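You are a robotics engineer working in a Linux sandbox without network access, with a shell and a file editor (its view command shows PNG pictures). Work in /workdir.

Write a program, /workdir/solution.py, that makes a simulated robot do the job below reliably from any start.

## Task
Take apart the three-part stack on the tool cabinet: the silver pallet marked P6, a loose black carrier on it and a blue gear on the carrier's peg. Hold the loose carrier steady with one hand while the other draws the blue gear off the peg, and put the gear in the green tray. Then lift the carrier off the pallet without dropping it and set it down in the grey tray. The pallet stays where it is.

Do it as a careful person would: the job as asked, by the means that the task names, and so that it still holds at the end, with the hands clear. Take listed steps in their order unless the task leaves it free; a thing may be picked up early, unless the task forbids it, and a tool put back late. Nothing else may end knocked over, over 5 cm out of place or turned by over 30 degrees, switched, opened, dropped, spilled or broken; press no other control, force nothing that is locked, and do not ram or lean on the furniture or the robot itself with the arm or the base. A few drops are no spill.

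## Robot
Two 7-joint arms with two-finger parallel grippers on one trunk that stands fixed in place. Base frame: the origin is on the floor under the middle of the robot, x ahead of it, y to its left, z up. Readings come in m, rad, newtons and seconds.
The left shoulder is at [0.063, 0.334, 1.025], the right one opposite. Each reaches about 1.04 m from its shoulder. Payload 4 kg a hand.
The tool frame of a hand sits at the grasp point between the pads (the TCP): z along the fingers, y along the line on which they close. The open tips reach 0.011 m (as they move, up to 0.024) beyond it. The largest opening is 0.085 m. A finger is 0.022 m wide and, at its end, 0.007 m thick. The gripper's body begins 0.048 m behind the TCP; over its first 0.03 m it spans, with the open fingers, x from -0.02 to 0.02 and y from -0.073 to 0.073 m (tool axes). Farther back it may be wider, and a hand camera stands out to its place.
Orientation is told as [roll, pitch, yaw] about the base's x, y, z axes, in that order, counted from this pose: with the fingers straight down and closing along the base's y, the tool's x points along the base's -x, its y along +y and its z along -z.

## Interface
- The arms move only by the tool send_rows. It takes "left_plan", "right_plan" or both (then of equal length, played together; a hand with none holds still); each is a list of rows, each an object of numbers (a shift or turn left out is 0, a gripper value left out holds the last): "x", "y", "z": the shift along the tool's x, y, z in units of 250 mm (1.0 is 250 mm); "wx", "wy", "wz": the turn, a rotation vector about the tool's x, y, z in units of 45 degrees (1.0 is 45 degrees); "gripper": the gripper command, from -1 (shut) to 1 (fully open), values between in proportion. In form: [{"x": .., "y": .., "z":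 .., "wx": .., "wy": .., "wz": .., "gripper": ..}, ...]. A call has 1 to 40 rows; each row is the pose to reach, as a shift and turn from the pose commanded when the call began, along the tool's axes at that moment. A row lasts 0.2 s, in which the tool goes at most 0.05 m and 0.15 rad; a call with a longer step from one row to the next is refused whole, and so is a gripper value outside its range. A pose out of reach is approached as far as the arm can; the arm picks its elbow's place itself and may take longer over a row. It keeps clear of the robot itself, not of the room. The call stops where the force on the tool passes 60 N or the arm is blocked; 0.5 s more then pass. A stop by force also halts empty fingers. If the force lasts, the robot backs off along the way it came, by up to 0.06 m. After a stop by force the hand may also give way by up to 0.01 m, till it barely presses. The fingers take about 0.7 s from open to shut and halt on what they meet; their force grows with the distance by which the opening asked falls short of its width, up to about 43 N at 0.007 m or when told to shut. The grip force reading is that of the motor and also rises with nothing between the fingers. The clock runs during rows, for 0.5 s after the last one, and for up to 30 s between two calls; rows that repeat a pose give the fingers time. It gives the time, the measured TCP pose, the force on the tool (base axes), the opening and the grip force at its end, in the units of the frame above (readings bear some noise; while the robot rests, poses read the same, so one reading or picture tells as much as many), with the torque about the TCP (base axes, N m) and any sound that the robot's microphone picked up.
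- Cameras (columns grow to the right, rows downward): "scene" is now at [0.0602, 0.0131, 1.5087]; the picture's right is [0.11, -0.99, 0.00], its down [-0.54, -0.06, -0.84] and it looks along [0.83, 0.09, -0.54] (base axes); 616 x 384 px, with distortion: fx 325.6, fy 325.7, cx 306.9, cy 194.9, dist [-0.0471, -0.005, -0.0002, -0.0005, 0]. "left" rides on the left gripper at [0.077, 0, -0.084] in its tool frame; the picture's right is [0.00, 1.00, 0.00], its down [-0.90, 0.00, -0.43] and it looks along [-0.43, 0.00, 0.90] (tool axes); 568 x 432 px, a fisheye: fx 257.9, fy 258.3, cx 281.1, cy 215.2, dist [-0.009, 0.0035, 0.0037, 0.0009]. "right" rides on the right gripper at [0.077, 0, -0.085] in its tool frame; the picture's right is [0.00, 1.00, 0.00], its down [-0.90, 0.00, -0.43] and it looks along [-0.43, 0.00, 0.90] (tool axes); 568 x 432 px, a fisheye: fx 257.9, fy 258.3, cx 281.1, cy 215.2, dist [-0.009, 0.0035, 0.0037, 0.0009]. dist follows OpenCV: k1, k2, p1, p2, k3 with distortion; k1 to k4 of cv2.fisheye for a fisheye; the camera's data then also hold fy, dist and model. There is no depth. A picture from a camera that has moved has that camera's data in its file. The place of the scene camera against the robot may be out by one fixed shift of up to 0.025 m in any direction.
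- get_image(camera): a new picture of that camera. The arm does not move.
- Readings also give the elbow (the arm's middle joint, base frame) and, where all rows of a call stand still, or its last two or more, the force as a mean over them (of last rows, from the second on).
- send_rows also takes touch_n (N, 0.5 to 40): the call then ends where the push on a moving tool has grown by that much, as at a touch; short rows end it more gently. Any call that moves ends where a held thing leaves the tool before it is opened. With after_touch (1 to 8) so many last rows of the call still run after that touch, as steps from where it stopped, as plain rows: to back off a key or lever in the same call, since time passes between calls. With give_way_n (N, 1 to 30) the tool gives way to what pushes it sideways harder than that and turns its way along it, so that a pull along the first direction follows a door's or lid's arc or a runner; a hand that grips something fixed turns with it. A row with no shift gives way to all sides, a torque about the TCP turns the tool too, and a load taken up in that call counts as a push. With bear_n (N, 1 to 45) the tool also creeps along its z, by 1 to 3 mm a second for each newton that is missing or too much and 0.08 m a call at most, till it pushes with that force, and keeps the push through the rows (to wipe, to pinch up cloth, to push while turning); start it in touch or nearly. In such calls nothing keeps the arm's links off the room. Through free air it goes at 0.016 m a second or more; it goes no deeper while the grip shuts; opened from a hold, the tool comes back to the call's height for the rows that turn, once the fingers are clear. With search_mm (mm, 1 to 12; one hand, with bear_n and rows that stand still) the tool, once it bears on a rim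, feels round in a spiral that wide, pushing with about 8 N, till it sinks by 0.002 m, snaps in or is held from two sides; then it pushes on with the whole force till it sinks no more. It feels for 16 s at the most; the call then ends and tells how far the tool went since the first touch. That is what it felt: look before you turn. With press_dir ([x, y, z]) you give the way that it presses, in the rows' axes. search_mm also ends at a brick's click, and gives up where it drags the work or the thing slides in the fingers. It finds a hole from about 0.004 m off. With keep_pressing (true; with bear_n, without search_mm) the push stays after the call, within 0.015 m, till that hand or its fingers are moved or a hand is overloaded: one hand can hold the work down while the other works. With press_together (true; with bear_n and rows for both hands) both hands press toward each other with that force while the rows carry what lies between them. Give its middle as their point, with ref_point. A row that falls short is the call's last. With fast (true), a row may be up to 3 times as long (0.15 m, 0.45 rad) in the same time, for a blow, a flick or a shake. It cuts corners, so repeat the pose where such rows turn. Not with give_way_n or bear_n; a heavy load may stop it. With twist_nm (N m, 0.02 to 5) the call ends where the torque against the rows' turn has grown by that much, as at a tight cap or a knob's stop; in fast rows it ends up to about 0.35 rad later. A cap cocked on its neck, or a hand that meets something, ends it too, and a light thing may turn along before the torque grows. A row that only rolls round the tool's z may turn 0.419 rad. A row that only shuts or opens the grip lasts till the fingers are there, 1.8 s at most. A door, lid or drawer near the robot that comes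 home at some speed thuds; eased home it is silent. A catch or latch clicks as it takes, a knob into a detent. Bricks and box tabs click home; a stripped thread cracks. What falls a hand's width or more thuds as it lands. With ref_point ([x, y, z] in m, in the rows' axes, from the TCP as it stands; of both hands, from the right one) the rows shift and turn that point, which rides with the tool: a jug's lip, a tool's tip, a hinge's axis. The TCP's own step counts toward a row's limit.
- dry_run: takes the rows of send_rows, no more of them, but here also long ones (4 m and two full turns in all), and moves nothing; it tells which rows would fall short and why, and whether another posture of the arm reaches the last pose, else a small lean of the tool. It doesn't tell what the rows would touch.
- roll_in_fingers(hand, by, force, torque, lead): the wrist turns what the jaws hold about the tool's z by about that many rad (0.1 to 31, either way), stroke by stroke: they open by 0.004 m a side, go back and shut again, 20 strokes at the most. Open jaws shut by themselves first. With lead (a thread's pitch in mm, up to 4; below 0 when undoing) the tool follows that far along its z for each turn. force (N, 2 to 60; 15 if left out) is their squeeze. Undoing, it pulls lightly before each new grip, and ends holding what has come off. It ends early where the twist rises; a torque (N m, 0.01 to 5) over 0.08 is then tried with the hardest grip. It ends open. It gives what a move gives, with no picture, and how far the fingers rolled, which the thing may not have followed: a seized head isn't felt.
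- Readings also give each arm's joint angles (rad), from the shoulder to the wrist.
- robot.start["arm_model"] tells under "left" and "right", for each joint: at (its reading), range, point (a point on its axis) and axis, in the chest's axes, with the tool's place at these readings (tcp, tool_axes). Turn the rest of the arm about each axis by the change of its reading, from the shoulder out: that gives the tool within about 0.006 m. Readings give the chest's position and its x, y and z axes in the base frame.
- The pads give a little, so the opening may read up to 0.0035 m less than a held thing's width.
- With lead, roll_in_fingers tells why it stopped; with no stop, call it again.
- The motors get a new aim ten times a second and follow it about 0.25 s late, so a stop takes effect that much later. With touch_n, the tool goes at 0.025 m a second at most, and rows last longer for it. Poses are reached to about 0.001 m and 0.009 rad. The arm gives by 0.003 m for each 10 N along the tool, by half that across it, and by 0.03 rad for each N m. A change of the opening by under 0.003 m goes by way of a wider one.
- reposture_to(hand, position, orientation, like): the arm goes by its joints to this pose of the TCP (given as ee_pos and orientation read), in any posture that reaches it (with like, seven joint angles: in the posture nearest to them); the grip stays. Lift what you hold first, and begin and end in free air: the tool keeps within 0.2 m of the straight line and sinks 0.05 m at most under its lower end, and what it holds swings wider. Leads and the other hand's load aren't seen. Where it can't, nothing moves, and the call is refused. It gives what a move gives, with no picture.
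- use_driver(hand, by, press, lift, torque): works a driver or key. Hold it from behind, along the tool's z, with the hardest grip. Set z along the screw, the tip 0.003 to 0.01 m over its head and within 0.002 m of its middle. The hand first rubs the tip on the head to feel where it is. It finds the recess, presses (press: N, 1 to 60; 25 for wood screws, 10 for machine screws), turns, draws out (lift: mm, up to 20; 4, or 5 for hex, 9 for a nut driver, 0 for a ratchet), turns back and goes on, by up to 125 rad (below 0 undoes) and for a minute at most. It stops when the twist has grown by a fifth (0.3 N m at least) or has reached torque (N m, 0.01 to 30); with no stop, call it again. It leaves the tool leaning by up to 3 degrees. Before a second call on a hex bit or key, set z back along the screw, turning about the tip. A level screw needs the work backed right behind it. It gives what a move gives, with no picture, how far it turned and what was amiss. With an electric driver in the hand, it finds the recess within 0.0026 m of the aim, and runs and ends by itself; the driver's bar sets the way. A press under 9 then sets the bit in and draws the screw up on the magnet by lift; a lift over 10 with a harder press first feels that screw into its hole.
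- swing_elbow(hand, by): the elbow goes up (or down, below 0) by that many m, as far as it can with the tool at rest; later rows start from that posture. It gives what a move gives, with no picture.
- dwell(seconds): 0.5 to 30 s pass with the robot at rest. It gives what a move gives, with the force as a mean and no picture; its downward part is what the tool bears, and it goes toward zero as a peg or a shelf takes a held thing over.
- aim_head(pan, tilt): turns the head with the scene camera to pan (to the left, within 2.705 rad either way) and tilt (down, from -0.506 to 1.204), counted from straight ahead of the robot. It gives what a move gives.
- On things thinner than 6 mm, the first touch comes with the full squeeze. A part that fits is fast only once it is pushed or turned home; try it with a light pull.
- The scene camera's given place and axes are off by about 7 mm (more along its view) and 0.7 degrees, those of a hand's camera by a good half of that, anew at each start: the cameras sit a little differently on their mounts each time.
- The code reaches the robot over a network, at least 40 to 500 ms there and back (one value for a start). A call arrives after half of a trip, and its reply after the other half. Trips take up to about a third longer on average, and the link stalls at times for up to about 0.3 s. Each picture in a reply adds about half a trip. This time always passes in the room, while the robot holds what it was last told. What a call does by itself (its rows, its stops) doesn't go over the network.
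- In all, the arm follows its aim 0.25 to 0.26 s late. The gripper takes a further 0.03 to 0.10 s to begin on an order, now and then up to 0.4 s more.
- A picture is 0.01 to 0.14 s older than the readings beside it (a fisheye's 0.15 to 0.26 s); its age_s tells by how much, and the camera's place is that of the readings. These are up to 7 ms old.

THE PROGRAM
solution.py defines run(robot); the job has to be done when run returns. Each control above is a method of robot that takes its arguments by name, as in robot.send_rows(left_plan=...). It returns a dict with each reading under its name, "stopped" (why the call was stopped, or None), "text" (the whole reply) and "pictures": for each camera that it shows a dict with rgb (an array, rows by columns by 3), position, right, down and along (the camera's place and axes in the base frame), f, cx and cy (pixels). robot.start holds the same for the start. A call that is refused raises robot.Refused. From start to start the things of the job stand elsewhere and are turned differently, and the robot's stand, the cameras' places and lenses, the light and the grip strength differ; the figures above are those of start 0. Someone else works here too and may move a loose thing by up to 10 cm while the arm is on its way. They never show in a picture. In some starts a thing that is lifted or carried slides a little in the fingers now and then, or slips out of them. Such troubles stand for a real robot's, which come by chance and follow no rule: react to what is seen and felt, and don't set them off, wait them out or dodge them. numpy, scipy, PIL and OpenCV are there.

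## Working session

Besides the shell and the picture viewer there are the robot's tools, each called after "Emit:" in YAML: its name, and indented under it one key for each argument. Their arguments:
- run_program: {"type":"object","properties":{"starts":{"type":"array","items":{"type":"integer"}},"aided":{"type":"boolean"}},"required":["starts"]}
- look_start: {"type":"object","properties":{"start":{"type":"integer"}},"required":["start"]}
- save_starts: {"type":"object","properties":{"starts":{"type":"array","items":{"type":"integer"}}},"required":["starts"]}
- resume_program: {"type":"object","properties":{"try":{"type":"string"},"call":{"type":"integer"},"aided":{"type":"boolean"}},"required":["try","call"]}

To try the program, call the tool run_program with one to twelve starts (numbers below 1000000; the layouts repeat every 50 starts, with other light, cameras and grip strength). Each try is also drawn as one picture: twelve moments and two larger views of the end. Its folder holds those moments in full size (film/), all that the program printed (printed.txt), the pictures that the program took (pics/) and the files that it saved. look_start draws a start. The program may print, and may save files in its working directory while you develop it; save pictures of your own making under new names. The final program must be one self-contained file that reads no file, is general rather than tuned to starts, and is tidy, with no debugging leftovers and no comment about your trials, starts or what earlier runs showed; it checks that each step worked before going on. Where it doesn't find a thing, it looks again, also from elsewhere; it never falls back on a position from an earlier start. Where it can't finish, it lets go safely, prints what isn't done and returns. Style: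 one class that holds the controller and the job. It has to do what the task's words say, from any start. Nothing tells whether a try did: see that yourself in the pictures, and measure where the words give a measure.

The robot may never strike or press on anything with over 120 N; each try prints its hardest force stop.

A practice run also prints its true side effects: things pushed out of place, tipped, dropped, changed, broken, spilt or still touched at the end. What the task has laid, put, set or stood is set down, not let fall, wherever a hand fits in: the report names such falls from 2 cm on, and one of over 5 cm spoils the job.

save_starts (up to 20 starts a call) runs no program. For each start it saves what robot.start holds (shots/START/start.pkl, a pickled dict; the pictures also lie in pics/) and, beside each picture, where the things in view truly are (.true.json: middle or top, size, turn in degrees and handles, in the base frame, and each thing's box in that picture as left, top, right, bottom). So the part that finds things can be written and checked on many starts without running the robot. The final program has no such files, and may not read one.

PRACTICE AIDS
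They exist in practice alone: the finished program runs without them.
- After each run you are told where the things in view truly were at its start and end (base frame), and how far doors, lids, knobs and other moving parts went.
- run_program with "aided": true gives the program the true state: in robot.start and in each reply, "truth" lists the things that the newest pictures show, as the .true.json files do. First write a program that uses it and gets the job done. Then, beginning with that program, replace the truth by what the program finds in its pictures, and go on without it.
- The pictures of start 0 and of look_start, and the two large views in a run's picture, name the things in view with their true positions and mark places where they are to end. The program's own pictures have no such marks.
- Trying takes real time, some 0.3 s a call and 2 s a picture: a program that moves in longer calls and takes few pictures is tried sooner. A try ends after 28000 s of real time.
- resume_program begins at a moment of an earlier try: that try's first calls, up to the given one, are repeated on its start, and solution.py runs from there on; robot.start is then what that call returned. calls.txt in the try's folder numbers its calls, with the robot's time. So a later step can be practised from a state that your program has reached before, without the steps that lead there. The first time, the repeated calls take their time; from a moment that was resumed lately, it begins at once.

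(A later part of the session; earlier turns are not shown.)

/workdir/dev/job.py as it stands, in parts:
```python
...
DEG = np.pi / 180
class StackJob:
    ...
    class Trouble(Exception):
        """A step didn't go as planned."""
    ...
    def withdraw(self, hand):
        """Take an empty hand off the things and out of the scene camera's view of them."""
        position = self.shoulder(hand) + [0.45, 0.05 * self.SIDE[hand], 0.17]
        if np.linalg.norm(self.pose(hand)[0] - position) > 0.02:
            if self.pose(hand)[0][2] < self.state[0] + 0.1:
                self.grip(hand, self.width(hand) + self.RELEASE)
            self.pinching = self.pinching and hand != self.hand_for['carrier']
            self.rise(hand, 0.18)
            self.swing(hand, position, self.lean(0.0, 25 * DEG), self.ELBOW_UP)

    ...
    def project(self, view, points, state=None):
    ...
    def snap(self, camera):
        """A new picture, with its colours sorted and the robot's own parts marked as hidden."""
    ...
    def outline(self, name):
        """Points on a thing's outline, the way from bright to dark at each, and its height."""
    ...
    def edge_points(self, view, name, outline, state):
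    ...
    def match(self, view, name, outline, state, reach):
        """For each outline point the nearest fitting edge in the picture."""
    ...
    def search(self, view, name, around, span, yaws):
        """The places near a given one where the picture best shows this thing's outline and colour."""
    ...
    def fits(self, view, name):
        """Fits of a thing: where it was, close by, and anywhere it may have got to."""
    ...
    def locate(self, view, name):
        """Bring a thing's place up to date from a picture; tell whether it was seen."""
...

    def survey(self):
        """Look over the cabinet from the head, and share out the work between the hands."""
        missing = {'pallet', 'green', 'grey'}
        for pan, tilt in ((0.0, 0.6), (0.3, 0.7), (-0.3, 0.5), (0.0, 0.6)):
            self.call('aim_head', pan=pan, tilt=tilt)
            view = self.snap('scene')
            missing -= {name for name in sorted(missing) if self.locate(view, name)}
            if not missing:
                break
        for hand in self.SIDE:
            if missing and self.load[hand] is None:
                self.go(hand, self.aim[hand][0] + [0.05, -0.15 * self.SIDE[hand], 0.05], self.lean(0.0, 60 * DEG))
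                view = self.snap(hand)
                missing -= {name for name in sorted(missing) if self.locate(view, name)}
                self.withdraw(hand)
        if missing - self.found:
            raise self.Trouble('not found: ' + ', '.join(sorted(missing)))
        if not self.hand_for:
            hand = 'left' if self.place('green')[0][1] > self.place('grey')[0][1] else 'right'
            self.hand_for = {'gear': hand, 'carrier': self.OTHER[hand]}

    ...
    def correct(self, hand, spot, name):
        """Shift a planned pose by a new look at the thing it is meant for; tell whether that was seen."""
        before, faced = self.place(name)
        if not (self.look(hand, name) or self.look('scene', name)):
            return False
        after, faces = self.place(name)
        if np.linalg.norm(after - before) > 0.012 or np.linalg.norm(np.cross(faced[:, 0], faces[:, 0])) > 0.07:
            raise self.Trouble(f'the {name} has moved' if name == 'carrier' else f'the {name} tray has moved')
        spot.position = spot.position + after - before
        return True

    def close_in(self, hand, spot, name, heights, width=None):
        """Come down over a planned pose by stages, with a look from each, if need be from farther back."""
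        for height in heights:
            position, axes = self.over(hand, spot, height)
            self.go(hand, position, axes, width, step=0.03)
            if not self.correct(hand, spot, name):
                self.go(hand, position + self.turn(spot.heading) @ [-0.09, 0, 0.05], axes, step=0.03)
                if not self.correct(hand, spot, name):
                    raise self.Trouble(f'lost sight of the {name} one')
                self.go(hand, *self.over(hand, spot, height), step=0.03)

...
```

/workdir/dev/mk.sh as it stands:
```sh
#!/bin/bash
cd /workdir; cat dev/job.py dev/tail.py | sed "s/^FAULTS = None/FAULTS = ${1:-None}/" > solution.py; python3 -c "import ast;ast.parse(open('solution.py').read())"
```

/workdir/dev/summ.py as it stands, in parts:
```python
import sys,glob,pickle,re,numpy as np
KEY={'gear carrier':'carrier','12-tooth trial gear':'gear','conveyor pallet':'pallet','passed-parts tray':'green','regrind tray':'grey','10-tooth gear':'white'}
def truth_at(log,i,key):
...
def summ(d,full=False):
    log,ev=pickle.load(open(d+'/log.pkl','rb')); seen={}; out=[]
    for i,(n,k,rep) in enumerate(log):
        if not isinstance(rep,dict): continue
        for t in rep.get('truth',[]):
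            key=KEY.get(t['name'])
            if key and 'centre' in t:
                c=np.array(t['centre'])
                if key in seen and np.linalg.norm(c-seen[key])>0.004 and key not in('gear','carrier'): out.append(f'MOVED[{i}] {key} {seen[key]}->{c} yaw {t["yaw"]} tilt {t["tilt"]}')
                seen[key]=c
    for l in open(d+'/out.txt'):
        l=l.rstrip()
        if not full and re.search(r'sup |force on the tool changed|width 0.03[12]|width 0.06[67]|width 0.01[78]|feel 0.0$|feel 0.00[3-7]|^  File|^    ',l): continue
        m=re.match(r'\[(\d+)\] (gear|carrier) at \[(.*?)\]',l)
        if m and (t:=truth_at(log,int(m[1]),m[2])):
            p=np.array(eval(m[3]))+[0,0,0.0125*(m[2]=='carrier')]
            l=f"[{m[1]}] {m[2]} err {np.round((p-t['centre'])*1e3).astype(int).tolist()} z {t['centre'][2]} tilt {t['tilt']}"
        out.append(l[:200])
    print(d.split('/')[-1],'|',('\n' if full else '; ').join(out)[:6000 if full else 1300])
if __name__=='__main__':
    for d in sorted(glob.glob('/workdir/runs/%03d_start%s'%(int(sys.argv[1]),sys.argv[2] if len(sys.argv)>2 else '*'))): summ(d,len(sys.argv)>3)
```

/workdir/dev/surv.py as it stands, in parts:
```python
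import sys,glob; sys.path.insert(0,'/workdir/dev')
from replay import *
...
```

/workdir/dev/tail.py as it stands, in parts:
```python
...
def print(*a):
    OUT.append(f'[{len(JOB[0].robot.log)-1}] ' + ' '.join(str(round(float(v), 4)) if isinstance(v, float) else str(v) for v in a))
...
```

```bash
cd /workdir && sed -n 303,632p dev/job.py
```

```text
    # -------------------------------------------------------------------- seeing

    def project(self, view, points, state=None):
        state = self.state if state is None else state
        picture = view.picture
        fix = state[self.SLOT[view.camera]][:6] + state[self.SLOT['shake']]
        shift = fix[3:] if view.camera == 'scene' else fix[3:] @ view.axes
        local = (points - picture['position'] - shift) @ view.axes.T @ Rotation.from_rotvec(fix[:3]).as_matrix()
        x, y, z = np.moveaxis(local, -1, 0)
        k, radius = picture['dist'], np.hypot(x, y) + 1e-9
        angle = np.arctan2(radius, z)
        if picture['model'] == 'fisheye':
            scale = angle * np.polyval([k[3], k[2], k[1], k[0], 1], angle ** 2) / radius
            u, v = x * scale, y * scale
        else:
            x, y = x / np.maximum(z, 1e-3), y / np.maximum(z, 1e-3)
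            square = np.minimum(x * x + y * y, 2.5)
            scale = np.polyval([k[4], k[1], k[0], 1], square)
            u = x * scale + 2 * k[2] * x * y + k[3] * (square + 2 * x * x)
            v = y * scale + 2 * k[3] * x * y + k[2] * (square + 2 * y * y)
        pixels = np.stack([picture['f'] * u + picture['cx'], picture['fy'] * v + picture['cy']], -1)
        return np.where((angle < 1.4)[..., None], pixels, -1e4)

    def shadow(self, view, lumps, margin):
        """The pixels that these convex lumps cover."""
        mask = np.zeros(view.grey.shape, np.uint8)
        for lump in lumps:
            pixels = self.project(view, lump)
            pixels = pixels[np.abs(pixels).max(1) < 3000]
            if len(pixels) > 2:
                cv2.fillConvexPoly(mask, cv2.convexHull(np.round(pixels * 8).astype(np.int32)), 1, shift=3)
        return cv2.dilate(mask, np.ones((2 * margin + 1,) * 2, np.uint8)) > 0

    def snap(self, camera):
        """A new picture, with its colours sorted and the robot's own parts marked as hidden."""
        self.call('dwell', seconds=0.5)
        picture = self.call('get_image', camera=camera)['pictures'][camera]
        red, green, blue = cv2.split(cv2.GaussianBlur(picture['rgb'].astype(np.float32), (0, 0), 0.7))
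        view = SimpleNamespace(camera=camera, picture=picture, grey=(red + 2 * green + blue) / 4,
                               axes=np.array([picture['right'], picture['down'], picture['along']]),
                               green=green > 1.15 * np.maximum(red, blue) + 4,
                               blue=(blue > 1.2 * red + 8) & (blue > 1.03 * green))
        lumps = []
        for hand, load in self.load.items():
            position, axes = self.pose(hand)
            own = self.hand_lumps(self.width(hand))[:-4 if hand == camera else None]
            lumps += [lump @ axes.T + position for lump in own + (load.lumps if load else [])]
            if camera == 'scene':
                joints = [position - 0.2 * axes[:, 2], position - self.WRIST_TO_TCP * axes[:, 2],
                          np.array(self.reading[hand + '_elbow']), self.shoulder(hand)]
                ball = 0.05 * np.vstack([view.axes, -view.axes])
                lumps += [(np.linspace(a, b, 8)[:, None] + ball).reshape(-1, 3) for a, b in zip(joints, joints[1:])]
        view.hidden = self.shadow(view, lumps, 4)
        if picture['model'] == 'fisheye':
            rows, columns = np.indices(view.grey.shape)
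            view.hidden |= np.hypot(columns - picture['cx'], rows - picture['cy']) > 1.04 * picture['f']
        return view

    def outline(self, name):
        """Points on a thing's outline, the way from bright to dark at each, and its height."""
        corners, margin, gap, sign, height = {
            'pallet': (self.box(*self.PALLET_HALF), 0.006, 0.009, 1, self.PALLET_TOP),
            'carrier': (self.carrier_corners(), 0.003, 0.006, -1, self.PLATE_THICK),
        }.get(name, (self.box(*self.TRAY_HALF), 0.018, 0.009, 1, self.TRAY_RIM))
        corners, points, normals = np.pad(corners, ((0, 0), (0, 1))), [], []
        for a, b in zip(corners, np.roll(corners, -1, 0)):
            length = np.linalg.norm(b - a)
            way = (b - a) / length
            for along in np.linspace(margin, length - margin, int((length - 2 * margin) / gap) + 2):
                points.append(a + along * way)
                normals.append(sign * np.cross(way, UP))
        return np.array(points), np.array(normals), height - self.ROUNDING

    def edge_points(self, view, name, outline, state):
        points, normals, height = outline
        middle, axes = self.place(name, height, state)
        points, normals = points @ axes.T + middle, normals @ axes.T
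        if name == 'carrier':
            facing = np.sum((view.picture['position'] - points) * normals, 1) < 0
            points = points - np.outer(facing, self.PLATE_THICK * axes[:, 2])
        return points, normals

    def match(self, view, name, outline, state, reach):
        """For each outline point the nearest fitting edge in the picture."""
        points, normals = self.edge_points(view, name, outline, state)
        pixels = self.project(view, points, state)
        along = self.project(view, points + 0.001 * np.cross(normals, UP), state) - pixels
        across = along[:, ::-1] * [1, -1] / (np.linalg.norm(along, axis=1, keepdims=True) + 1e-9)
        across *= np.sign(np.sum((self.project(view, points + 0.001 * normals, state) - pixels) * across, 1))[:, None]
        hidden = view.hidden
        if self.gear is None and name in ('pallet', 'carrier'):
            seat = self.place('carrier', self.PLATE_THICK, state)[0]
            hidden = hidden | self.shadow(view, [self.cylinder(self.GEAR_RADIUS, 0, self.GEAR_HEIGHT) + seat], 2)
        visible = map_coordinates(hidden, pixels.T[::-1], order=0, cval=True) == 0
        steps = np.arange(-reach - 1.25, reach + 1.3, 0.25)
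        samples = pixels[:, None] + steps[:, None] * across[:, None]
        profile = map_coordinates(view.grey, [samples[..., 1], samples[..., 0]], order=1, mode='nearest')
        drop, steps = profile[:, :-8] - profile[:, 8:], steps[5:-5]
        if name == 'carrier' and not self.carrier_seated:
            drop = np.abs(drop)
        peak = (drop[:, 1:-1] >= drop[:, :-2]) & (drop[:, 1:-1] > drop[:, 2:]) & (drop[:, 1:-1] > 7)
        merit = peak * np.sqrt(np.abs(drop[:, 1:-1])) * np.exp(-0.5 * (steps / reach) ** 2)
        edges = pixels + steps[merit.argmax(1), None] * across
        return SimpleNamespace(edges=edges, across=across, visible=visible, good=visible & peak.any(1))

    def fit(self, view, names, start, prior, cov):
        """One filter step: the state that best joins the prior and the edges of the named things."""
        outlines = {name: self.outline(name) for name in names}
        active = np.r_[tuple(self.SLOT[key] for key in ('top', view.camera, 'shake', *names))]
        state, trust = start.copy(), np.linalg.inv(cov)

        def misses(trial):
            gaps = []
            for name, found in matches.items():
                pixels = self.project(view, self.edge_points(view, name, outlines[name], trial)[0], trial)
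                gaps.append(np.sum((pixels - found.edges) * found.across, 1)[found.good])
            return np.concatenate(gaps) + trial[self.SLOT[view.camera]][6]

        for reach in (4, 3, 2, 2) if view.camera == 'scene' else (10, 6, 4, 2, 2):
            matches = {name: self.match(view, name, outlines[name], state, reach) for name in names}
            for _ in range(2):
                miss = misses(state)
                slope = np.zeros((len(miss), len(state)))
                for index in active:
                    nudged = state.copy()
                    nudged[index] += 1e-5
                    slope[:, index] = (misses(nudged) - miss) / 1e-5
                weight = 1 / (1 + (miss / (0.35 * reach)) ** 2) ** 2
                sure = trust + slope.T @ (weight[:, None] * slope)
                state -= np.linalg.solve(sure, slope.T @ (weight * miss) + trust @ (state - prior))
        visible = sum(found.visible.sum() for found in matches.values())
        return SimpleNamespace(state=state, cov=np.linalg.inv(sure), surprise=(state - prior) @ trust @ (state - prior),
                               support=np.sum(np.abs(misses(state)) < 1.0) / max(visible, 25))

    def search(self, view, name, around, span, yaws):
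        """The places near a given one where the picture best shows this thing's outline and colour."""
        cell, border = 0.004, 32
        count = int(span / cell)
        offsets = cell * np.arange(-count - border, count + border + 1)
        points, normals, height = self.outline(name)
        level = self.state[0] + height + (around[3] if name == 'carrier' else 0)
        grid = np.stack(np.meshgrid(around[0] + offsets, around[1] + offsets, [level], indexing='ij'), -1)
        pixels = self.project(view, grid[:, :, 0]).astype(np.float32)

        def flat(image, outside=0.0):
            return cv2.remap(image.astype(np.float32), pixels, None, cv2.INTER_LINEAR, borderValue=outside)

        def gather(image, spots):
            cells = np.round(spots[:, :2] / cell).astype(int) + border
            return sum(image[i:i + 2 * count + 1, j:j + 2 * count + 1] for i, j in cells)

        seen = (flat(view.hidden, 1.0) < 0.1).astype(np.float32)
        if not seen.any():
            return []
        light = np.log(flat(view.grey) + 10)
        slopes = np.gradient(light)
        plain = 1 - flat(view.green | view.blue)
        pale = plain * np.clip((light - np.percentile(light[seen > 0], 30) - 0.15) / 0.25, 0, 1)
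        inner = np.array(list(product(np.linspace(-1, 1, 5), np.linspace(-1, 1, 4), [0])))
        flanks = np.array(list(product(np.linspace(-0.06, 0.03, 4), (-0.055, 0.055), [0])))
        patches = {'pallet': [(pale, flanks), (1 - 0.4 * pale, inner * [0.03, 0.018, 0])],
                   'carrier': [(plain * (1 - 0.4 * pale), inner * [0.035, 0.022, 0])],
                   'green': [(flat(view.green), inner * [0.08, 0.05, 0])],
                   'grey': [(pale, inner * [0.08, 0.05, 0])]}[name]
        peaks = []
        for yaw in yaws:
            axes, score = self.turn(yaw), 0.0
            for normal in np.unique(np.round(normals), axis=0):
                x, y, _ = axes @ normal
                edge = cv2.dilate(np.clip(-(slopes[0] * x + slopes[1] * y) / 0.15, 0, 1).astype(np.float32), None)
                score = score + gather(edge * seen + 0.3 * (1 - seen), points[normals @ normal > 0.5] @ axes.T)
            score /= len(points)
            for colour, spots in patches:
                score *= gather(colour * seen + 0.75 * (1 - seen), spots @ axes.T) / len(spots)
            score = cv2.blur(score, (3, 3))
            i, j = np.unravel_index(score.argmax(), score.shape)
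            peaks.append((score[i, j], np.r_[around[:2] + offsets[[i + border, j + border]], yaw, around[3:]]))
        spots = []
        for score, spot in sorted(peaks, key=lambda peak: -peak[0]):
            if score > 0.25 and all(np.linalg.norm(spot[:2] - other[:2]) > 0.03 or abs(np.sin(spot[2] - other[2])) > 0.3
                                    for other in spots):
                spots.append(spot)
        return spots[:3]

    def forget(self, state, cov, name, value, spread):
        slot = self.SLOT[name]
        state[slot] = value
        cov[slot, :], cov[:, slot] = 0, 0
        cov[slot, slot] = np.diag(np.square(spread[:len(value)]))

    def fit_at(self, view, name, spot, anew):
        """Fit a thing from this place on, as the one last seen or as one that stands anew."""
        slot, prior, cov, names = self.SLOT[name], self.state.copy(), self.cov.copy(), [name]
        if anew:
            self.forget(prior, cov, name, spot, self.UNKNOWN)
        start = prior.copy()
        start[slot] = spot
        if name == 'pallet' and self.carrier_seated:
            carrier = self.SLOT['carrier']
            tie = np.eye(len(cov))
            tie[carrier, carrier], tie[carrier, slot] = 0, np.eye(6, 3)
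            prior, start, cov = tie @ prior, tie @ start, tie @ cov @ tie.T
            prior[carrier][3] = start[carrier][3] = self.PALLET_TOP
            cov[carrier, carrier] += np.diag(np.square(self.SEATED))
            names.append('carrier')
        return self.fit(view, names, start, prior, cov)

    def fits(self, view, name):
        """Fits of a thing: where it was, close by, and anywhere it may have got to."""
        slot = self.SLOT[name]
        around, span = self.state[slot].copy(), 0.16
        if name in self.found:
            doubt = np.sqrt(np.trace(self.cov[slot, slot][:2, :2]))
            yield self.fit_at(view, name, around, False)
            for spot in self.search(view, name, around, 0.016 + 2 * doubt, around[2] + np.array([-4, 0, 4]) * DEG)[:1]:
                yield self.fit_at(view, name, spot, False)
        elif name != 'carrier':
            around[:2], span = self.shoulder('left')[:2] * [1, 0] + [0.75, 0], 0.48
        yaws = np.arange(-90, 90, 5) * DEG
        if name == 'carrier':
            spots = [spot for lift in (0.002, 0.02, self.PALLET_TOP, self.PIN_TOP)
                     for spot in self.search(view, name, np.r_[around[:3], lift, 0, 0], span, yaws)]
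        else:
            spots = self.search(view, name, around, span, yaws)
        if name == 'pallet':  # in bright light its bumpers pass for its ends
            spots = [spot + shift * self.turn(spot[2])[:, 0] for spot in spots for shift in (0, -0.02, 0.02)]
        yield from sorted((self.fit_at(view, name, spot, True) for spot in spots), key=lambda fit: -fit.support)

    def locate(self, view, name):
        """Bring a thing's place up to date from a picture; tell whether it was seen."""
        if name == 'carrier' and self.carrier_seated:
            name = 'pallet'
        for fit in self.fits(view, name):
            if fit.support > 0.78 and fit.surprise < 30:
                self.state, self.cov = fit.state, fit.cov
                self.forget(self.state, self.cov, 'shake', np.zeros(6), self.SHAKE)
                self.found.add(name)
                return True
        return False

    def look(self, camera, *names):
        view = self.snap(camera)
        return all([self.locate(view, name) for name in names])

    def triangulate(self, sights, guess):
        """The point that shows at these (view, pixel) pairs; a single sight leaves its height as guessed."""
        def misses(point):
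            return np.concatenate([self.project(view, point) - pixel for view, pixel in sights]
                                  + [[(point[2] - guess[2]) / 0.02]])

        return least_squares(misses, guess, x_scale=0.01).x

    def sight_gear(self, view, guess):
        """The middle of the round blue patch of the gear's size that shows nearest to a guessed place."""
        size = 3 if view.camera == 'scene' else 7
        blue = cv2.morphologyEx((view.blue & ~view.hidden).astype(np.uint8), cv2.MORPH_OPEN, np.ones((size, size)))
        best, nearest = None, 0.35
        for contour in cv2.findContours(blue, cv2.RETR_EXTERNAL, cv2.CHAIN_APPROX_SIMPLE)[0]:
            pixel, radius = cv2.minEnclosingCircle(contour)
            if radius > 6 and cv2.contourArea(cv2.convexHull(contour)) > 0.5 * np.pi * radius ** 2:
                point = self.triangulate([(view, pixel)], guess)
                span = radius / view.picture['f'] * np.linalg.norm(point - view.picture['position'])
                if 0.7 < span / self.GEAR_RADIUS < 1.45 and np.linalg.norm(point - guess) < nearest:
                    best, nearest = (view, pixel), np.linalg.norm(point - guess)
        return best

    # ------------------------------------------------------------------ planning

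    def apart(self, hand, positions, ways):
        """Which of these TCP positions and finger directions keep the hand and wrist clear of the other ones."""
        position, axes = self.aim[self.OTHER[hand]]
        back = np.linspace(0.06, 0.34, 6)[:, None]
        ours, theirs = positions[:, None] - back * ways[:, None], position - back * axes[:, 2]
        return np.linalg.norm(ours[:, :, None] - theirs, axis=3).min((1, 2)) > 0.165

    def plan_drop(self, hand, load):
        """The best pose for setting a load on its tray's floor; a gap stays only where the hand can't fit in."""
        middle, frame = self.place(self.TRAY_FOR[load.part])
        points = np.vstack(load.lumps)
        body = np.vstack(self.hand_lumps(load.width) + self.hand_lumps(load.width + self.RELEASE) + [points])
        swings = np.arange(-80, 81, 4) * DEG
        headings = self.heading(hand, middle) + swings
        turns = Rotation.from_rotvec(np.outer(headings, UP)).as_matrix()
        best = None
        for gap, tip in product((0.0, 0.007, 0.014, 0.024, 0.034), np.arange(-20, 13, 2) * DEG):
            cost = 0.6 * gap + 0.025 * abs(tip)
            if load.tilt + tip < 10 * DEG or (best and best.merit > 0.014 - cost):
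                continue
            axes, height = self.lean(0.0, load.tilt + tip), self.TRAY_FLOOR + gap + load.depth
            early = max(-(points @ axes[2]).min() - load.depth, 0.0)
            inside = body[body @ axes[2] + height < self.TRAY_RIM + 0.005] @ axes[:2].T
            spread = (frame.T @ turns)[:, :2, :2] @ cv2.convexHull(inside.astype(np.float32))[:, 0].T
            low, high, ways = spread.min(2), spread.max(2), turns @ axes[:, 2]
            spare = self.TRAY_INNER - (high - low) / 2
            nearer = np.sign((self.shoulder(hand) - middle + self.WRIST_TO_TCP * ways) @ frame[:, :2])
            for margin in (0.04, 0.02, 0.012, 0.009, 0.006):
                room = np.minimum(spare.min(1), margin)
                shifts = nearer * np.maximum(spare - margin, 0) - (low + high) / 2
                spots = middle + height * UP + shifts @ frame[:, :2].T
                fine = (room > 0.005) & self.reaches(hand, spots + 0.006 * UP, ways) & self.apart(hand, spots, ways)
                merit = np.where(fine, np.minimum(room, 0.012) + 0.05 * room - 0.002 * swings ** 2 - cost, -1.0)
                index = merit.argmax()
                if fine[index] and (best is None or merit[index] > best.merit):
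                    best = self.spot(spots[index], headings[index], load.tilt + tip, merit=merit[index], early=early,
                                     hover=self.TRAY_RIM + 0.02 - gap + early)
        return best

    def plan_pick(self, part, grasps, lumps, width, gape):
        """Of these grasps, the one that is in reach, has room for the open hand and suits the tray best."""
        hand, body, best = self.hand_for[part], np.vstack(self.hand_lumps(gape)), None
        for pick in sorted(grasps, key=lambda grasp: grasp.cost):
            if best and best.merit > 0.012 - pick.cost:
                break
            axes = pick.slant @ self.lean(pick.heading, pick.tilt)
            points = body @ axes.T + pick.position
            if (not self.reaches(hand, pick.position + 0.03 * UP, axes[:, 2])
                    or (points[:, 2] < self.ground(points, 0.003)).any()):
                continue
            pick.part, pick.width, pick.gape = part, width, gape
            pick.lumps = [(lump - pick.position) @ axes for lump in lumps]
            drop = self.plan_drop(hand, pick)
            pick.merit = (drop.merit if drop else -1.0) - pick.cost
            if best is None or pick.merit > best.merit:
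                best = pick
        if best is None:
            raise self.Trouble(f'the {hand} hand has no way to grasp the {part}')
        return best

    def view_pose(self, hand, point, swing=0.0, roll=0.0):
        """A pose from which the hand's camera looks at a place aslant, where nothing glares."""
```

```bash
cd /workdir && cat > dev/replay.py <<'EOF'
import sys,pickle,time,copy,glob; sys.path.insert(0,'/workdir/dev')
from job import *
np.set_printoptions(suppress=True,precision=1,linewidth=160)
KEY={'gear carrier':'carrier','12-tooth trial gear':'gear','conveyor pallet':'pallet','passed-parts tray':'green','regrind tray':'grey','10-tooth gear':'white'}
def load(run):
    d='/workdir/runs/%03d_start%s'%(int(run.split('_')[0]),run.split('_')[1])
    return pickle.load(open(d+'/log.pkl','rb'))
class Mock:
    def __init__(s,log): s.log=log; s.start=log[0][2]; s.i=0
    def dwell(s,**k): return {}
    def get_image(s,camera):
        r={}
        for n,k,rep in s.log[:s.i+1]:
            if isinstance(rep,dict): r.update(rep)
        return r
def truths(log,upto=None):
    T={}
    for n,k,rep in log[:upto]:
        if isinstance(rep,dict):
            for t in rep.get('truth',[]):
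                key=KEY.get(t['name'])
                if key and 'centre' in t: T[key]=t
    return T
def at(log,ev,idx):
    e=[e for e in ev if e[0]=='snap' and e[1]==idx][0]
    r=Mock(log); r.i=idx; j=StackJob(r)
    for k,v in copy.deepcopy(e[3]).items(): setattr(j,k,v)
    return j,j.snap(e[2])
def snaps(ev): return [(e[1],e[2]) for e in ev if e[0]=='snap']
def draw(j,v,names,k=1.4,state=None):
    state=j.state if state is None else state
    im=v.picture['rgb'].copy(); im[v.hidden]=im[v.hidden]*0.7+np.array([60,0,0])
    im=cv2.resize(im,None,fx=k,fy=k,interpolation=cv2.INTER_CUBIC)
    for n in names:
        o=j.outline(n); m=j.match(v,n,o,state,2); u=j.project(v,j.edge_points(v,n,o,state)[0],state)
        r=((u-m.edges)*m.across).sum(1)+state[j.SLOT[v.camera]][6]
        for q,vis,g,e in zip(u,m.visible,m.good,r):
            cv2.circle(im,tuple(int((a+.5)*k) for a in q),2,(90,90,255) if not vis else (255,0,0) if not g else (0,220,0) if abs(e)<1 else (255,160,0),-1)
    return im
def sheet(ims,n=2,path='/tmp/m.png'):
    h=max(i.shape[0] for i in ims); w=max(i.shape[1] for i in ims)
    ims=[np.pad(i,((0,h-i.shape[0]),(0,w-i.shape[1]),(0,0))) for i in ims]
    while len(ims)%n: ims.append(np.zeros_like(ims[0]))
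    cv2.imwrite(path,np.vstack([np.hstack(ims[i:i+n]) for i in range(0,len(ims),n)])[...,::-1])
if __name__=='__main__':
    ims=[]
    for a in sys.argv[1:]:
        run,idx=a.split(':'); log,ev=load(run)
        if not idx: print(snaps(ev)); continue
        for i in idx.split(','):
            i=int(i); j,v=at(log,ev,i)
            nxt=[e for e in ev if e[0]=='snap' and e[1]>i]
            if nxt: j.state=nxt[0][3]['state']; j.state[j.SLOT['shake']]=0
            im=draw(j,v,['pallet','carrier','green','grey'],1.2); cv2.putText(im,f'{run}:{i}',(5,25),0,0.8,(255,255,0),2); ims.append(im)
    if ims: sheet(ims)
EOF
python3 dev/replay.py 12_29: | cut -c1-700; python3 dev/summ.py 12 29 full | sed -n 28,60p | cut -c1-170
```

```text
[(7, 'scene'), (10, 'right'), (13, 'right'), (18, 'right'), (21, 'right'), (29, 'left'), (32, 'left'), (40, 'left'), (48, 'left'), (51, 'left'), (61, 'right'), (64, 'right'), (67, 'right'), (70, 'right'), (78, 'right'), (86, 'right'), (89, 'right'), (92, 'right'), (95, 'right'), (98, 'right'), (104, 'scene'), (107, 'right'), (110, 'right'), (113, 'right'), (116, 'right'), (119, 'right'), (125, 'scene'), (128, 'right'), (131, 'right'), (134, 'right'), (137, 'right'), (140, 'right'), (146, 'scene'), (149, 'right'), (152, 'right'), (155, 'right'), (158, 'right'), (161, 'right'), (167, 'scene'), (170, 'right'), (173, 'right'), (176, 'right'), (179, 'right'), (182, 'right'), (188, 'scene'), (191,
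[48] left green anew True sup 0.67 sur 0.2 [0.7478, 0.1092, -0.0249]
[48] NOT SEEN left green
[51] left green anew False sup 0.92 sur 1.1 [0.7479, 0.1091, -0.0237]
[51] gear err [7, -1, 0] z 0.982 tilt 0
[61] right grey anew False sup 1.00 sur 0.4 [0.7357, -0.2571, 0.8097]
[61] right pallet anew False sup 1.00 sur 0.5 [0.7208, -0.0497, 0.0026]
[64] right grey anew False sup 0.96 sur 0.0 [0.7357, -0.2571, 0.8096]
[64] right pallet anew False sup 1.00 sur 0.5 [0.7207, -0.0497, 0.0024]
[64] carrier err [0, 1, 0] z 1.01 tilt 0
[64] pick carrier 23/22 merit 11.4
[67] right pallet anew False sup 1.00 sur 0.9 [0.7205, -0.0498, 0.0026]
[70] right pallet anew False sup 1.00 sur 1.6 [0.7204, -0.0498, 0.0022]
[72] feel 0.0
[73] width 0.0182
[75] drop 35/22 merit 12.2 gap -0
[78] right grey anew False sup 0.98 sur 1.1 [0.7354, -0.2575, 0.8093]
  [80 179.6] send_rows stopped in row 27 (right hand): the force on the tool changed by as much as was asked; the commanded pose now lies on the row's line, as far along 
[81] feel 0.0051
[86] right grey anew False sup 0.98 sur 0.1 [0.7353, -0.2575, 0.8093]
[86] NOT SEEN right carrier
[89] right grey anew False sup 0.98 sur 0.7 [0.7353, -0.2576, 0.8096]
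[89] NOT SEEN right carrier
[92] right grey anew False sup 1.00 sur 0.3 [0.7353, -0.2576, 0.8097]
[92] NOT SEEN right carrier
[95] right grey anew False sup 1.00 sur 0.2 [0.7353, -0.2575, 0.8097]
[95] NOT SEEN right carrier
[98] right grey anew False sup 0.97 sur 0.6 [0.7354, -0.2576, 0.8097]
[98] NOT SEEN right carrier
[98] Trying again: the carrier is not to be seen.
[104] scene green anew False sup 0.93 sur 0.1 [0.7478, 0.1091, -0.0254]
[104] scene grey anew False sup 1.00 sur 0.1 [0.7354, -0.2576, 0.8096]
[104] scene pallet anew False sup 1.00 sur 0.2 [0.7205, -0.0497, 0.001]
[107] right grey anew False sup 1.00 sur 0.1 [0.7354, -0.2576, 0.8095]
```

```bash
cd /workdir && python3 dev/replay.py 12_29:86,89,92,104
```

```text
(no output)
```

View /tmp/m.png

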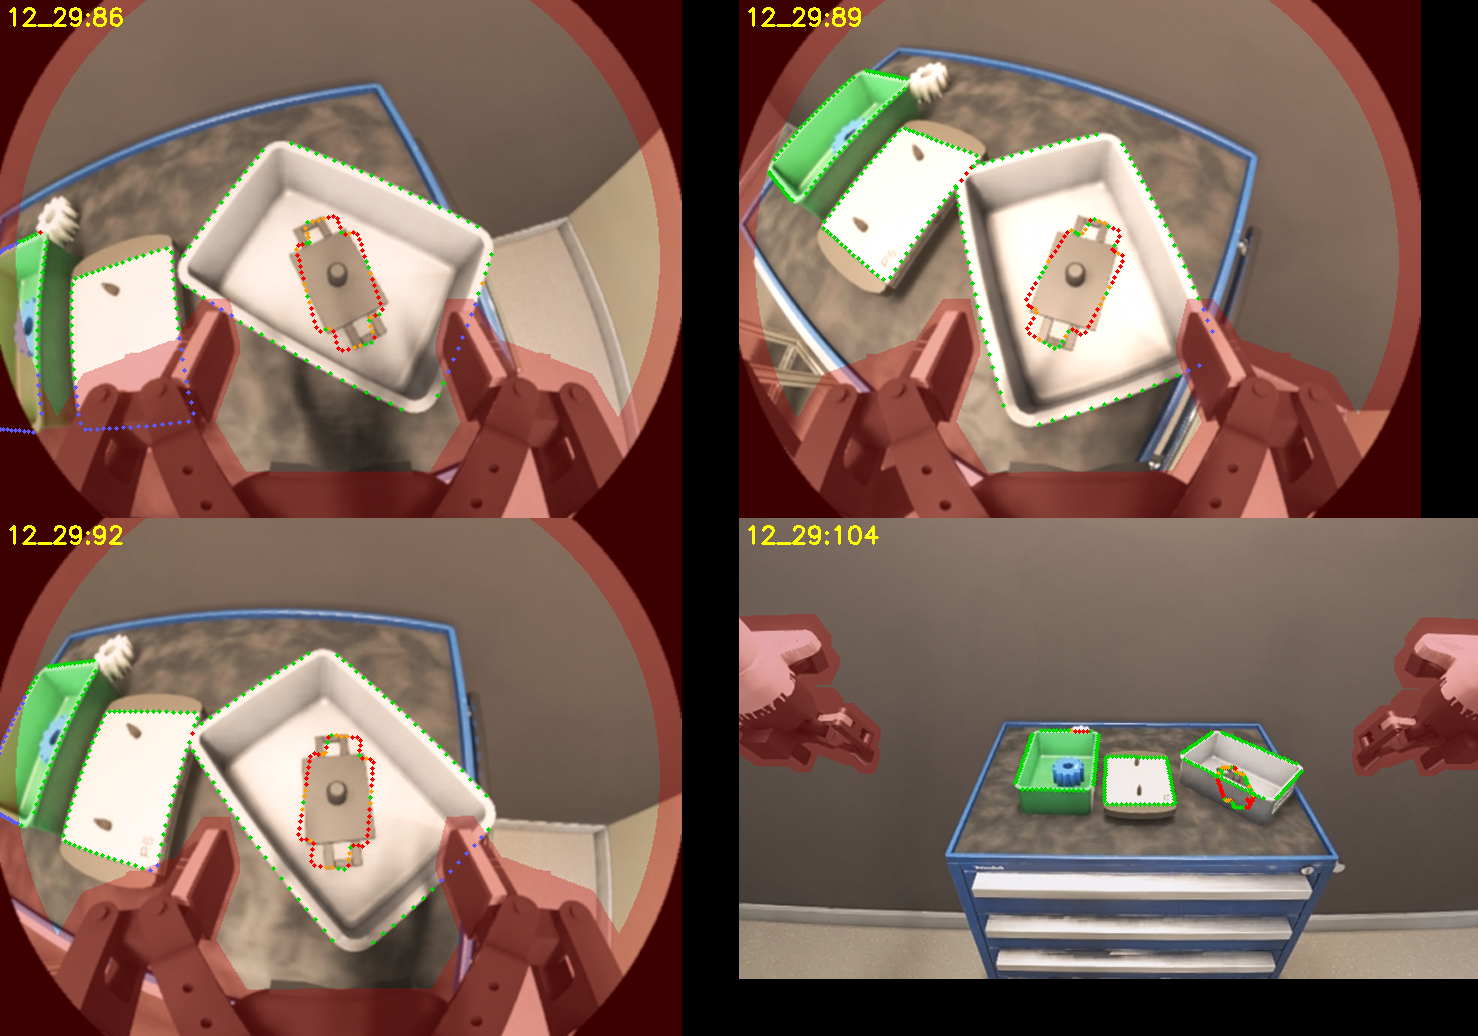

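```bash
cd /workdir && cat > /tmp/a.py <<'EOF'
import sys; sys.path.insert(0,'dev')
from replay import *
np.set_printoptions(precision=3)
log,ev=load('12_29'); ims=[]
print(truths(log,90)['carrier'])
for i in (86,92):
    j,v=at(log,ev,i); j.locate(v,'grey')
    print(j.state[j.SLOT['carrier']], j.found)
    t=time.time()
    fs=list(j.fits(v,'carrier'))
    print(time.time()-t)
    for f in fs[:5]: print(round(f.support,2),round(f.surprise,1),f.state[j.SLOT['carrier']])
    ims.append(draw(j,v,['carrier'],3,fs[0].state)[400:1100,500:1200])
sheet(ims)
EOF
python3 /tmp/a.py
```

```text
{'name': 'gear carrier', 'centre': [0.739, -0.259, 0.976], 'size': [0.126, 0.06, 0.025], 'yaw': 12.0, 'tilt': 0, 'foot_top_z': [0.964, 0.989]}
[ 0.739 -0.259  0.     0.     0.     0.   ] {'grey', 'pallet', 'green'}
1.1061980724334717
0.32 0.2 [ 0.619 -0.229  0.813  0.026  0.015  0.046]
0.32 0.2 [ 0.619 -0.231  0.409  0.025 -0.054  0.037]
0.31 0.2 [ 0.617 -0.228  0.017  0.009  0.004  0.061]
0.29 0.5 [ 0.616 -0.232  0.19   0.037 -0.135 -0.036]
0.28 0.2 [ 0.614 -0.232  0.085  0.027 -0.014  0.041]
[ 0.739 -0.259  0.     0.     0.     0.   ] {'grey', 'pallet', 'green'}
1.1098499298095703
0.5 2.6 [ 0.697 -0.147 -0.196  0.03   0.018 -0.311]
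0.5 0.1 [ 0.688 -0.168 -0.018  0.063  0.005 -0.027]
0.48 0.9 [ 0.711 -0.129 -0.104  0.001  0.103 -0.162]
0.48 0.6 [ 0.711 -0.135 -0.059  0.011  0.065 -0.103]
0.39 0.9 [ 0.722 -0.137  0.3    0.015 -0.101  0.095]
```

View /tmp/m.png

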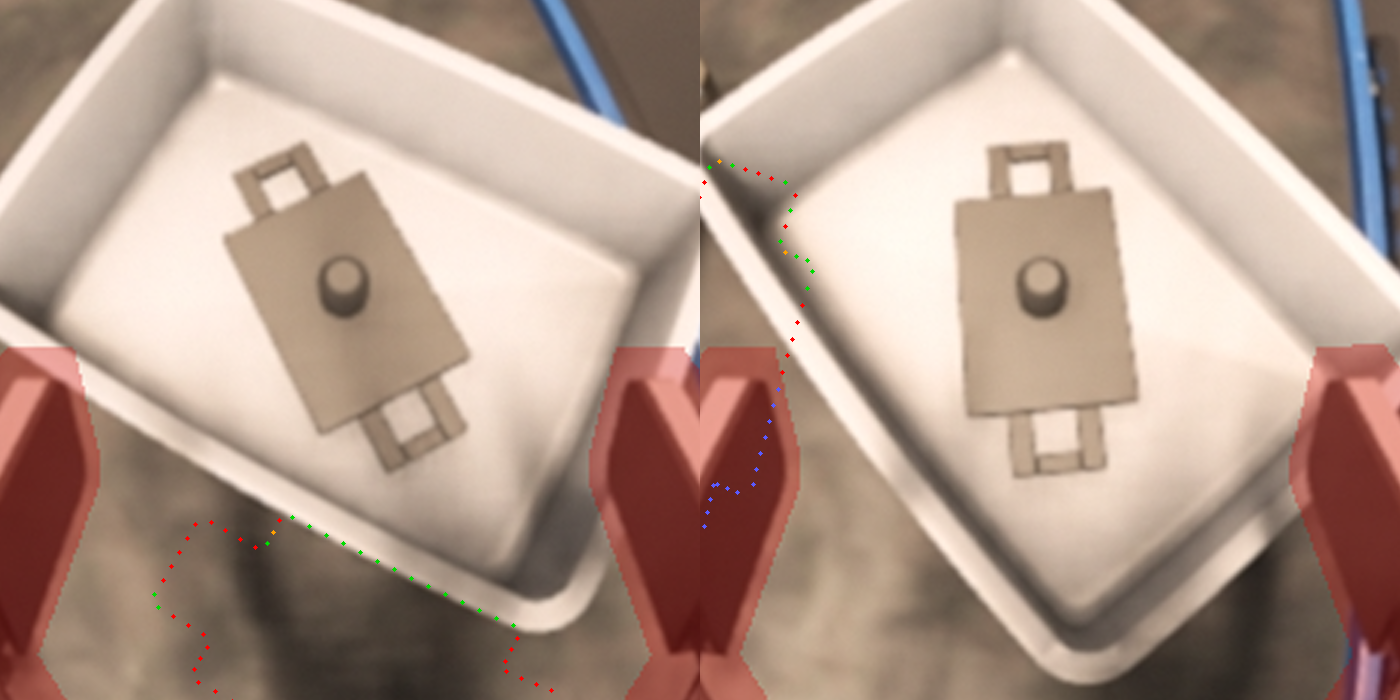

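```bash
cd /workdir && cat > /tmp/a.py <<'EOF'
import sys,inspect; sys.path.insert(0,'dev')
from replay import *
import job,textwrap
src=textwrap.dedent(inspect.getsource(StackJob.search)).replace("spots = []\n","job.DBG=locals().copy(); spots = []\n")
ns=dict(vars(job),job=job); exec(src,ns); StackJob.search=ns['search']
np.set_printoptions(precision=3)
log,ev=load('12_29'); ims=[]
for i in (86,):
    j,v=at(log,ev,i); j.locate(v,'grey')
    sp=j.search(v,'carrier',np.r_[0.739,-0.259,0,0.002,0,0],0.16,np.arange(-90,90,5)*DEG)
    D=job.DBG
    for s,p in sorted(D['peaks'],key=lambda p:-p[0])[:6]: print(round(s,2),p)
    print([ (round(s,2),p) for s,p in D['peaks'] if abs(p[2]-0.2)<0.1])
    for a in (np.exp(D['light'])/265,D['pale'],np.clip(np.hypot(*D['slopes'])/0.15,0,1),D['seen']):
        ims.append(cv2.resize(np.repeat((a*255).astype(np.uint8)[::-1,::-1,None],3,2),None,fx=3,fy=3,interpolation=cv2.INTER_NEAREST))
sheet(ims,4)
EOF
python3 /tmp/a.py
```

```text
0.72 [ 0.615 -0.231  0.349  0.002  0.     0.   ]
0.72 [ 0.615 -0.231  0.436  0.002  0.     0.   ]
0.72 [ 0.615 -0.235  0.524  0.002  0.     0.   ]
0.72 [ 0.619 -0.231  0.262  0.002  0.     0.   ]
0.71 [ 0.619 -0.227  0.175  0.002  0.     0.   ]
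0.7 [ 0.615 -0.235  0.611  0.002  0.     0.   ]
[(np.float32(0.71), array([ 0.619, -0.227,  0.175,  0.002,  0.   ,  0.   ])), (np.float32(0.72), array([ 0.619, -0.231,  0.262,  0.002,  0.   ,  0.   ]))]
```

View /tmp/m.png

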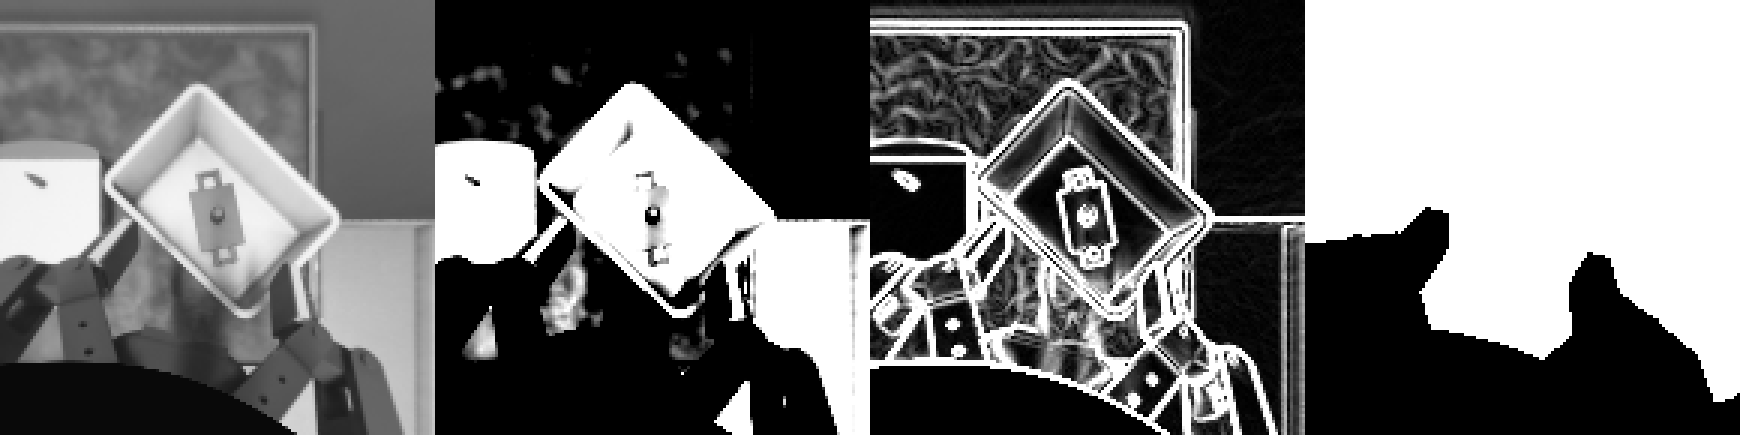

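```bash
cd /workdir && python3 - <<'EOF'
s=open('dev/job.py').read()
s=s.replace("""                   'carrier': [(plain * (1 - 0.4 * pale), inner * [0.035, 0.022, 0])],
""","""                   'carrier': [(plain * smooth, inner[np.abs(inner[:, 0]) > 0.4] * [0.032, 0.021, 0])],
""")
s=s.replace("""        inner = np.array(list(product(np.linspace(-1, 1, 5)""","""        smooth = np.clip(1.2 - np.hypot(*slopes) / 0.06, 0, 1)
        inner = np.array(list(product(np.linspace(-1, 1, 5)""")
s=s.replace("""                edge = cv2.dilate(np.clip(-(slopes[0] * x + slopes[1] * y) / 0.15, 0, 1).astype(np.float32), None)
""","""                edge = -(slopes[0] * x + slopes[1] * y)
                if name == 'carrier':  # it may show darker or brighter than what it lies on
                    edge = 2 * (np.abs(edge) - np.abs(slopes[0] * y - slopes[1] * x))
                edge = cv2.dilate(np.clip(edge / 0.15, 0, 1).astype(np.float32), None)
""")
s=s.replace("""raise self.Trouble(f'the {name} has moved' if name == 'carrier' else f'the {name} tray has moved')""","""raise self.Trouble(f'the {self.title(name)} has moved')""")
s=s.replace("""f'lost sight of the {name} one'""","""f'the {self.title(name)} is not to be seen'""")
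s=s.replace("""    def survey(self):""","""    def title(self, name):
        return name + ' tray' * (name in self.TRAY_FOR.values())

    def survey(self):""")
s=s.replace("""'not found: ' + ', '.join(sorted(missing))""","""'not found: ' + ', '.join(map(self.title, sorted(missing)))""")
s=s.replace("""hand != self.hand_for['carrier']
            self.rise""","""hand != self.hand_for.get('carrier')
            self.rise""")
open('dev/job.py','w').write(s)
EOF
sed -n 292,304p dev/job.py
cat > /tmp/a.py <<'EOF'
import sys; sys.path.insert(0,'dev')
from replay import *
np.set_printoptions(precision=3)
for run in ('12_29','12_3','12_22'):
  log,ev=load(run)
  for i,c in [(e[1],e[2]) for e in ev if e[0]=='snap' and not e[3]['carrier_seated'] and not any(e[3]['load'].values())][:6]:
    j,v=at(log,ev,i); j.found.discard('carrier')
    fs=list(j.fits(v,'carrier'))
    print(run,i,c,[(round(f.support,2)) for f in fs[:5]],fs and fs[0].state[j.SLOT['carrier']],truths(log,i+1)['carrier']['centre'])
EOF
python3 /tmp/a.py | sed 's/np.float64//g'
```

```text
    def withdraw(self, hand):
        """Take an empty hand off the things and out of the scene camera's view of them."""
        position = self.shoulder(hand) + [0.45, 0.05 * self.SIDE[hand], 0.17]
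        if np.linalg.norm(self.pose(hand)[0] - position) > 0.02:
            if self.pose(hand)[0][2] < self.state[0] + 0.1:
                self.grip(hand, self.width(hand) + self.RELEASE)
            self.pinching = self.pinching and hand != self.hand_for.get('carrier')
            self.rise(hand, 0.18)
            self.swing(hand, position, self.lean(0.0, 25 * DEG), self.ELBOW_UP)

    # -------------------------------------------------------------------- seeing

12_29 86 right [(1.0), (1.0), (0.57), (0.41), (0.41)] [ 0.737 -0.258  0.204  0.007 -0.006  0.021] [0.739, -0.259, 0.976]
12_29 89 right [(1.0), (1.0), (0.5), (0.49), (0.41)] [ 0.738 -0.259  0.209  0.006 -0.001  0.021] [0.739, -0.259, 0.976]
12_29 92 right [(1.0), (1.0), (0.43), (0.41), (0.4)] [ 0.737 -0.259  0.206  0.007 -0.013  0.016] [0.739, -0.259, 0.976]
12_29 95 right [(1.0), (1.0), (1.0), (0.44), (0.4)] [ 0.738 -0.257  0.202  0.006 -0.021  0.01 ] [0.739, -0.259, 0.976]
12_29 98 right [(1.0), (1.0), (0.44), (0.37), (0.37)] [ 0.738 -0.259  0.211  0.007  0.004  0.022] [0.739, -0.259, 0.976]
12_29 104 scene [(0.81), (0.79), (0.75), (0.74), (0.71)] [ 0.718 -0.297  0.924  0.02   0.071 -0.021] [0.739, -0.259, 0.976]
12_3 97 right [(0.99), (0.97), (0.63), (0.59), (0.56)] [ 0.816 -0.259 -0.307  0.008 -0.     0.019] [0.817, -0.259, 0.976]
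12_3 100 right [(1.0), (1.0), (1.0), (0.56), (0.56)] [ 0.815 -0.26  -0.296  0.006  0.018  0.02 ] [0.817, -0.259, 0.976]
12_22 96 right [(1.0), (1.0), (0.54), (0.54), (0.5)] [ 0.862 -0.065 -0.031  0.005  0.003  0.01 ] [0.863, -0.066, 0.976]
12_22 99 right [(1.0), (1.0), (0.45), (0.41), (0.4)] [ 0.862 -0.066 -0.03   0.006  0.005  0.01 ] [0.863, -0.066, 0.976]
```

```bash
cd /workdir && dev/mk.sh "{'gear':(-0.9,1.0),'carrier':(-0.9,1.0)}"
```

```text
(no output)
```

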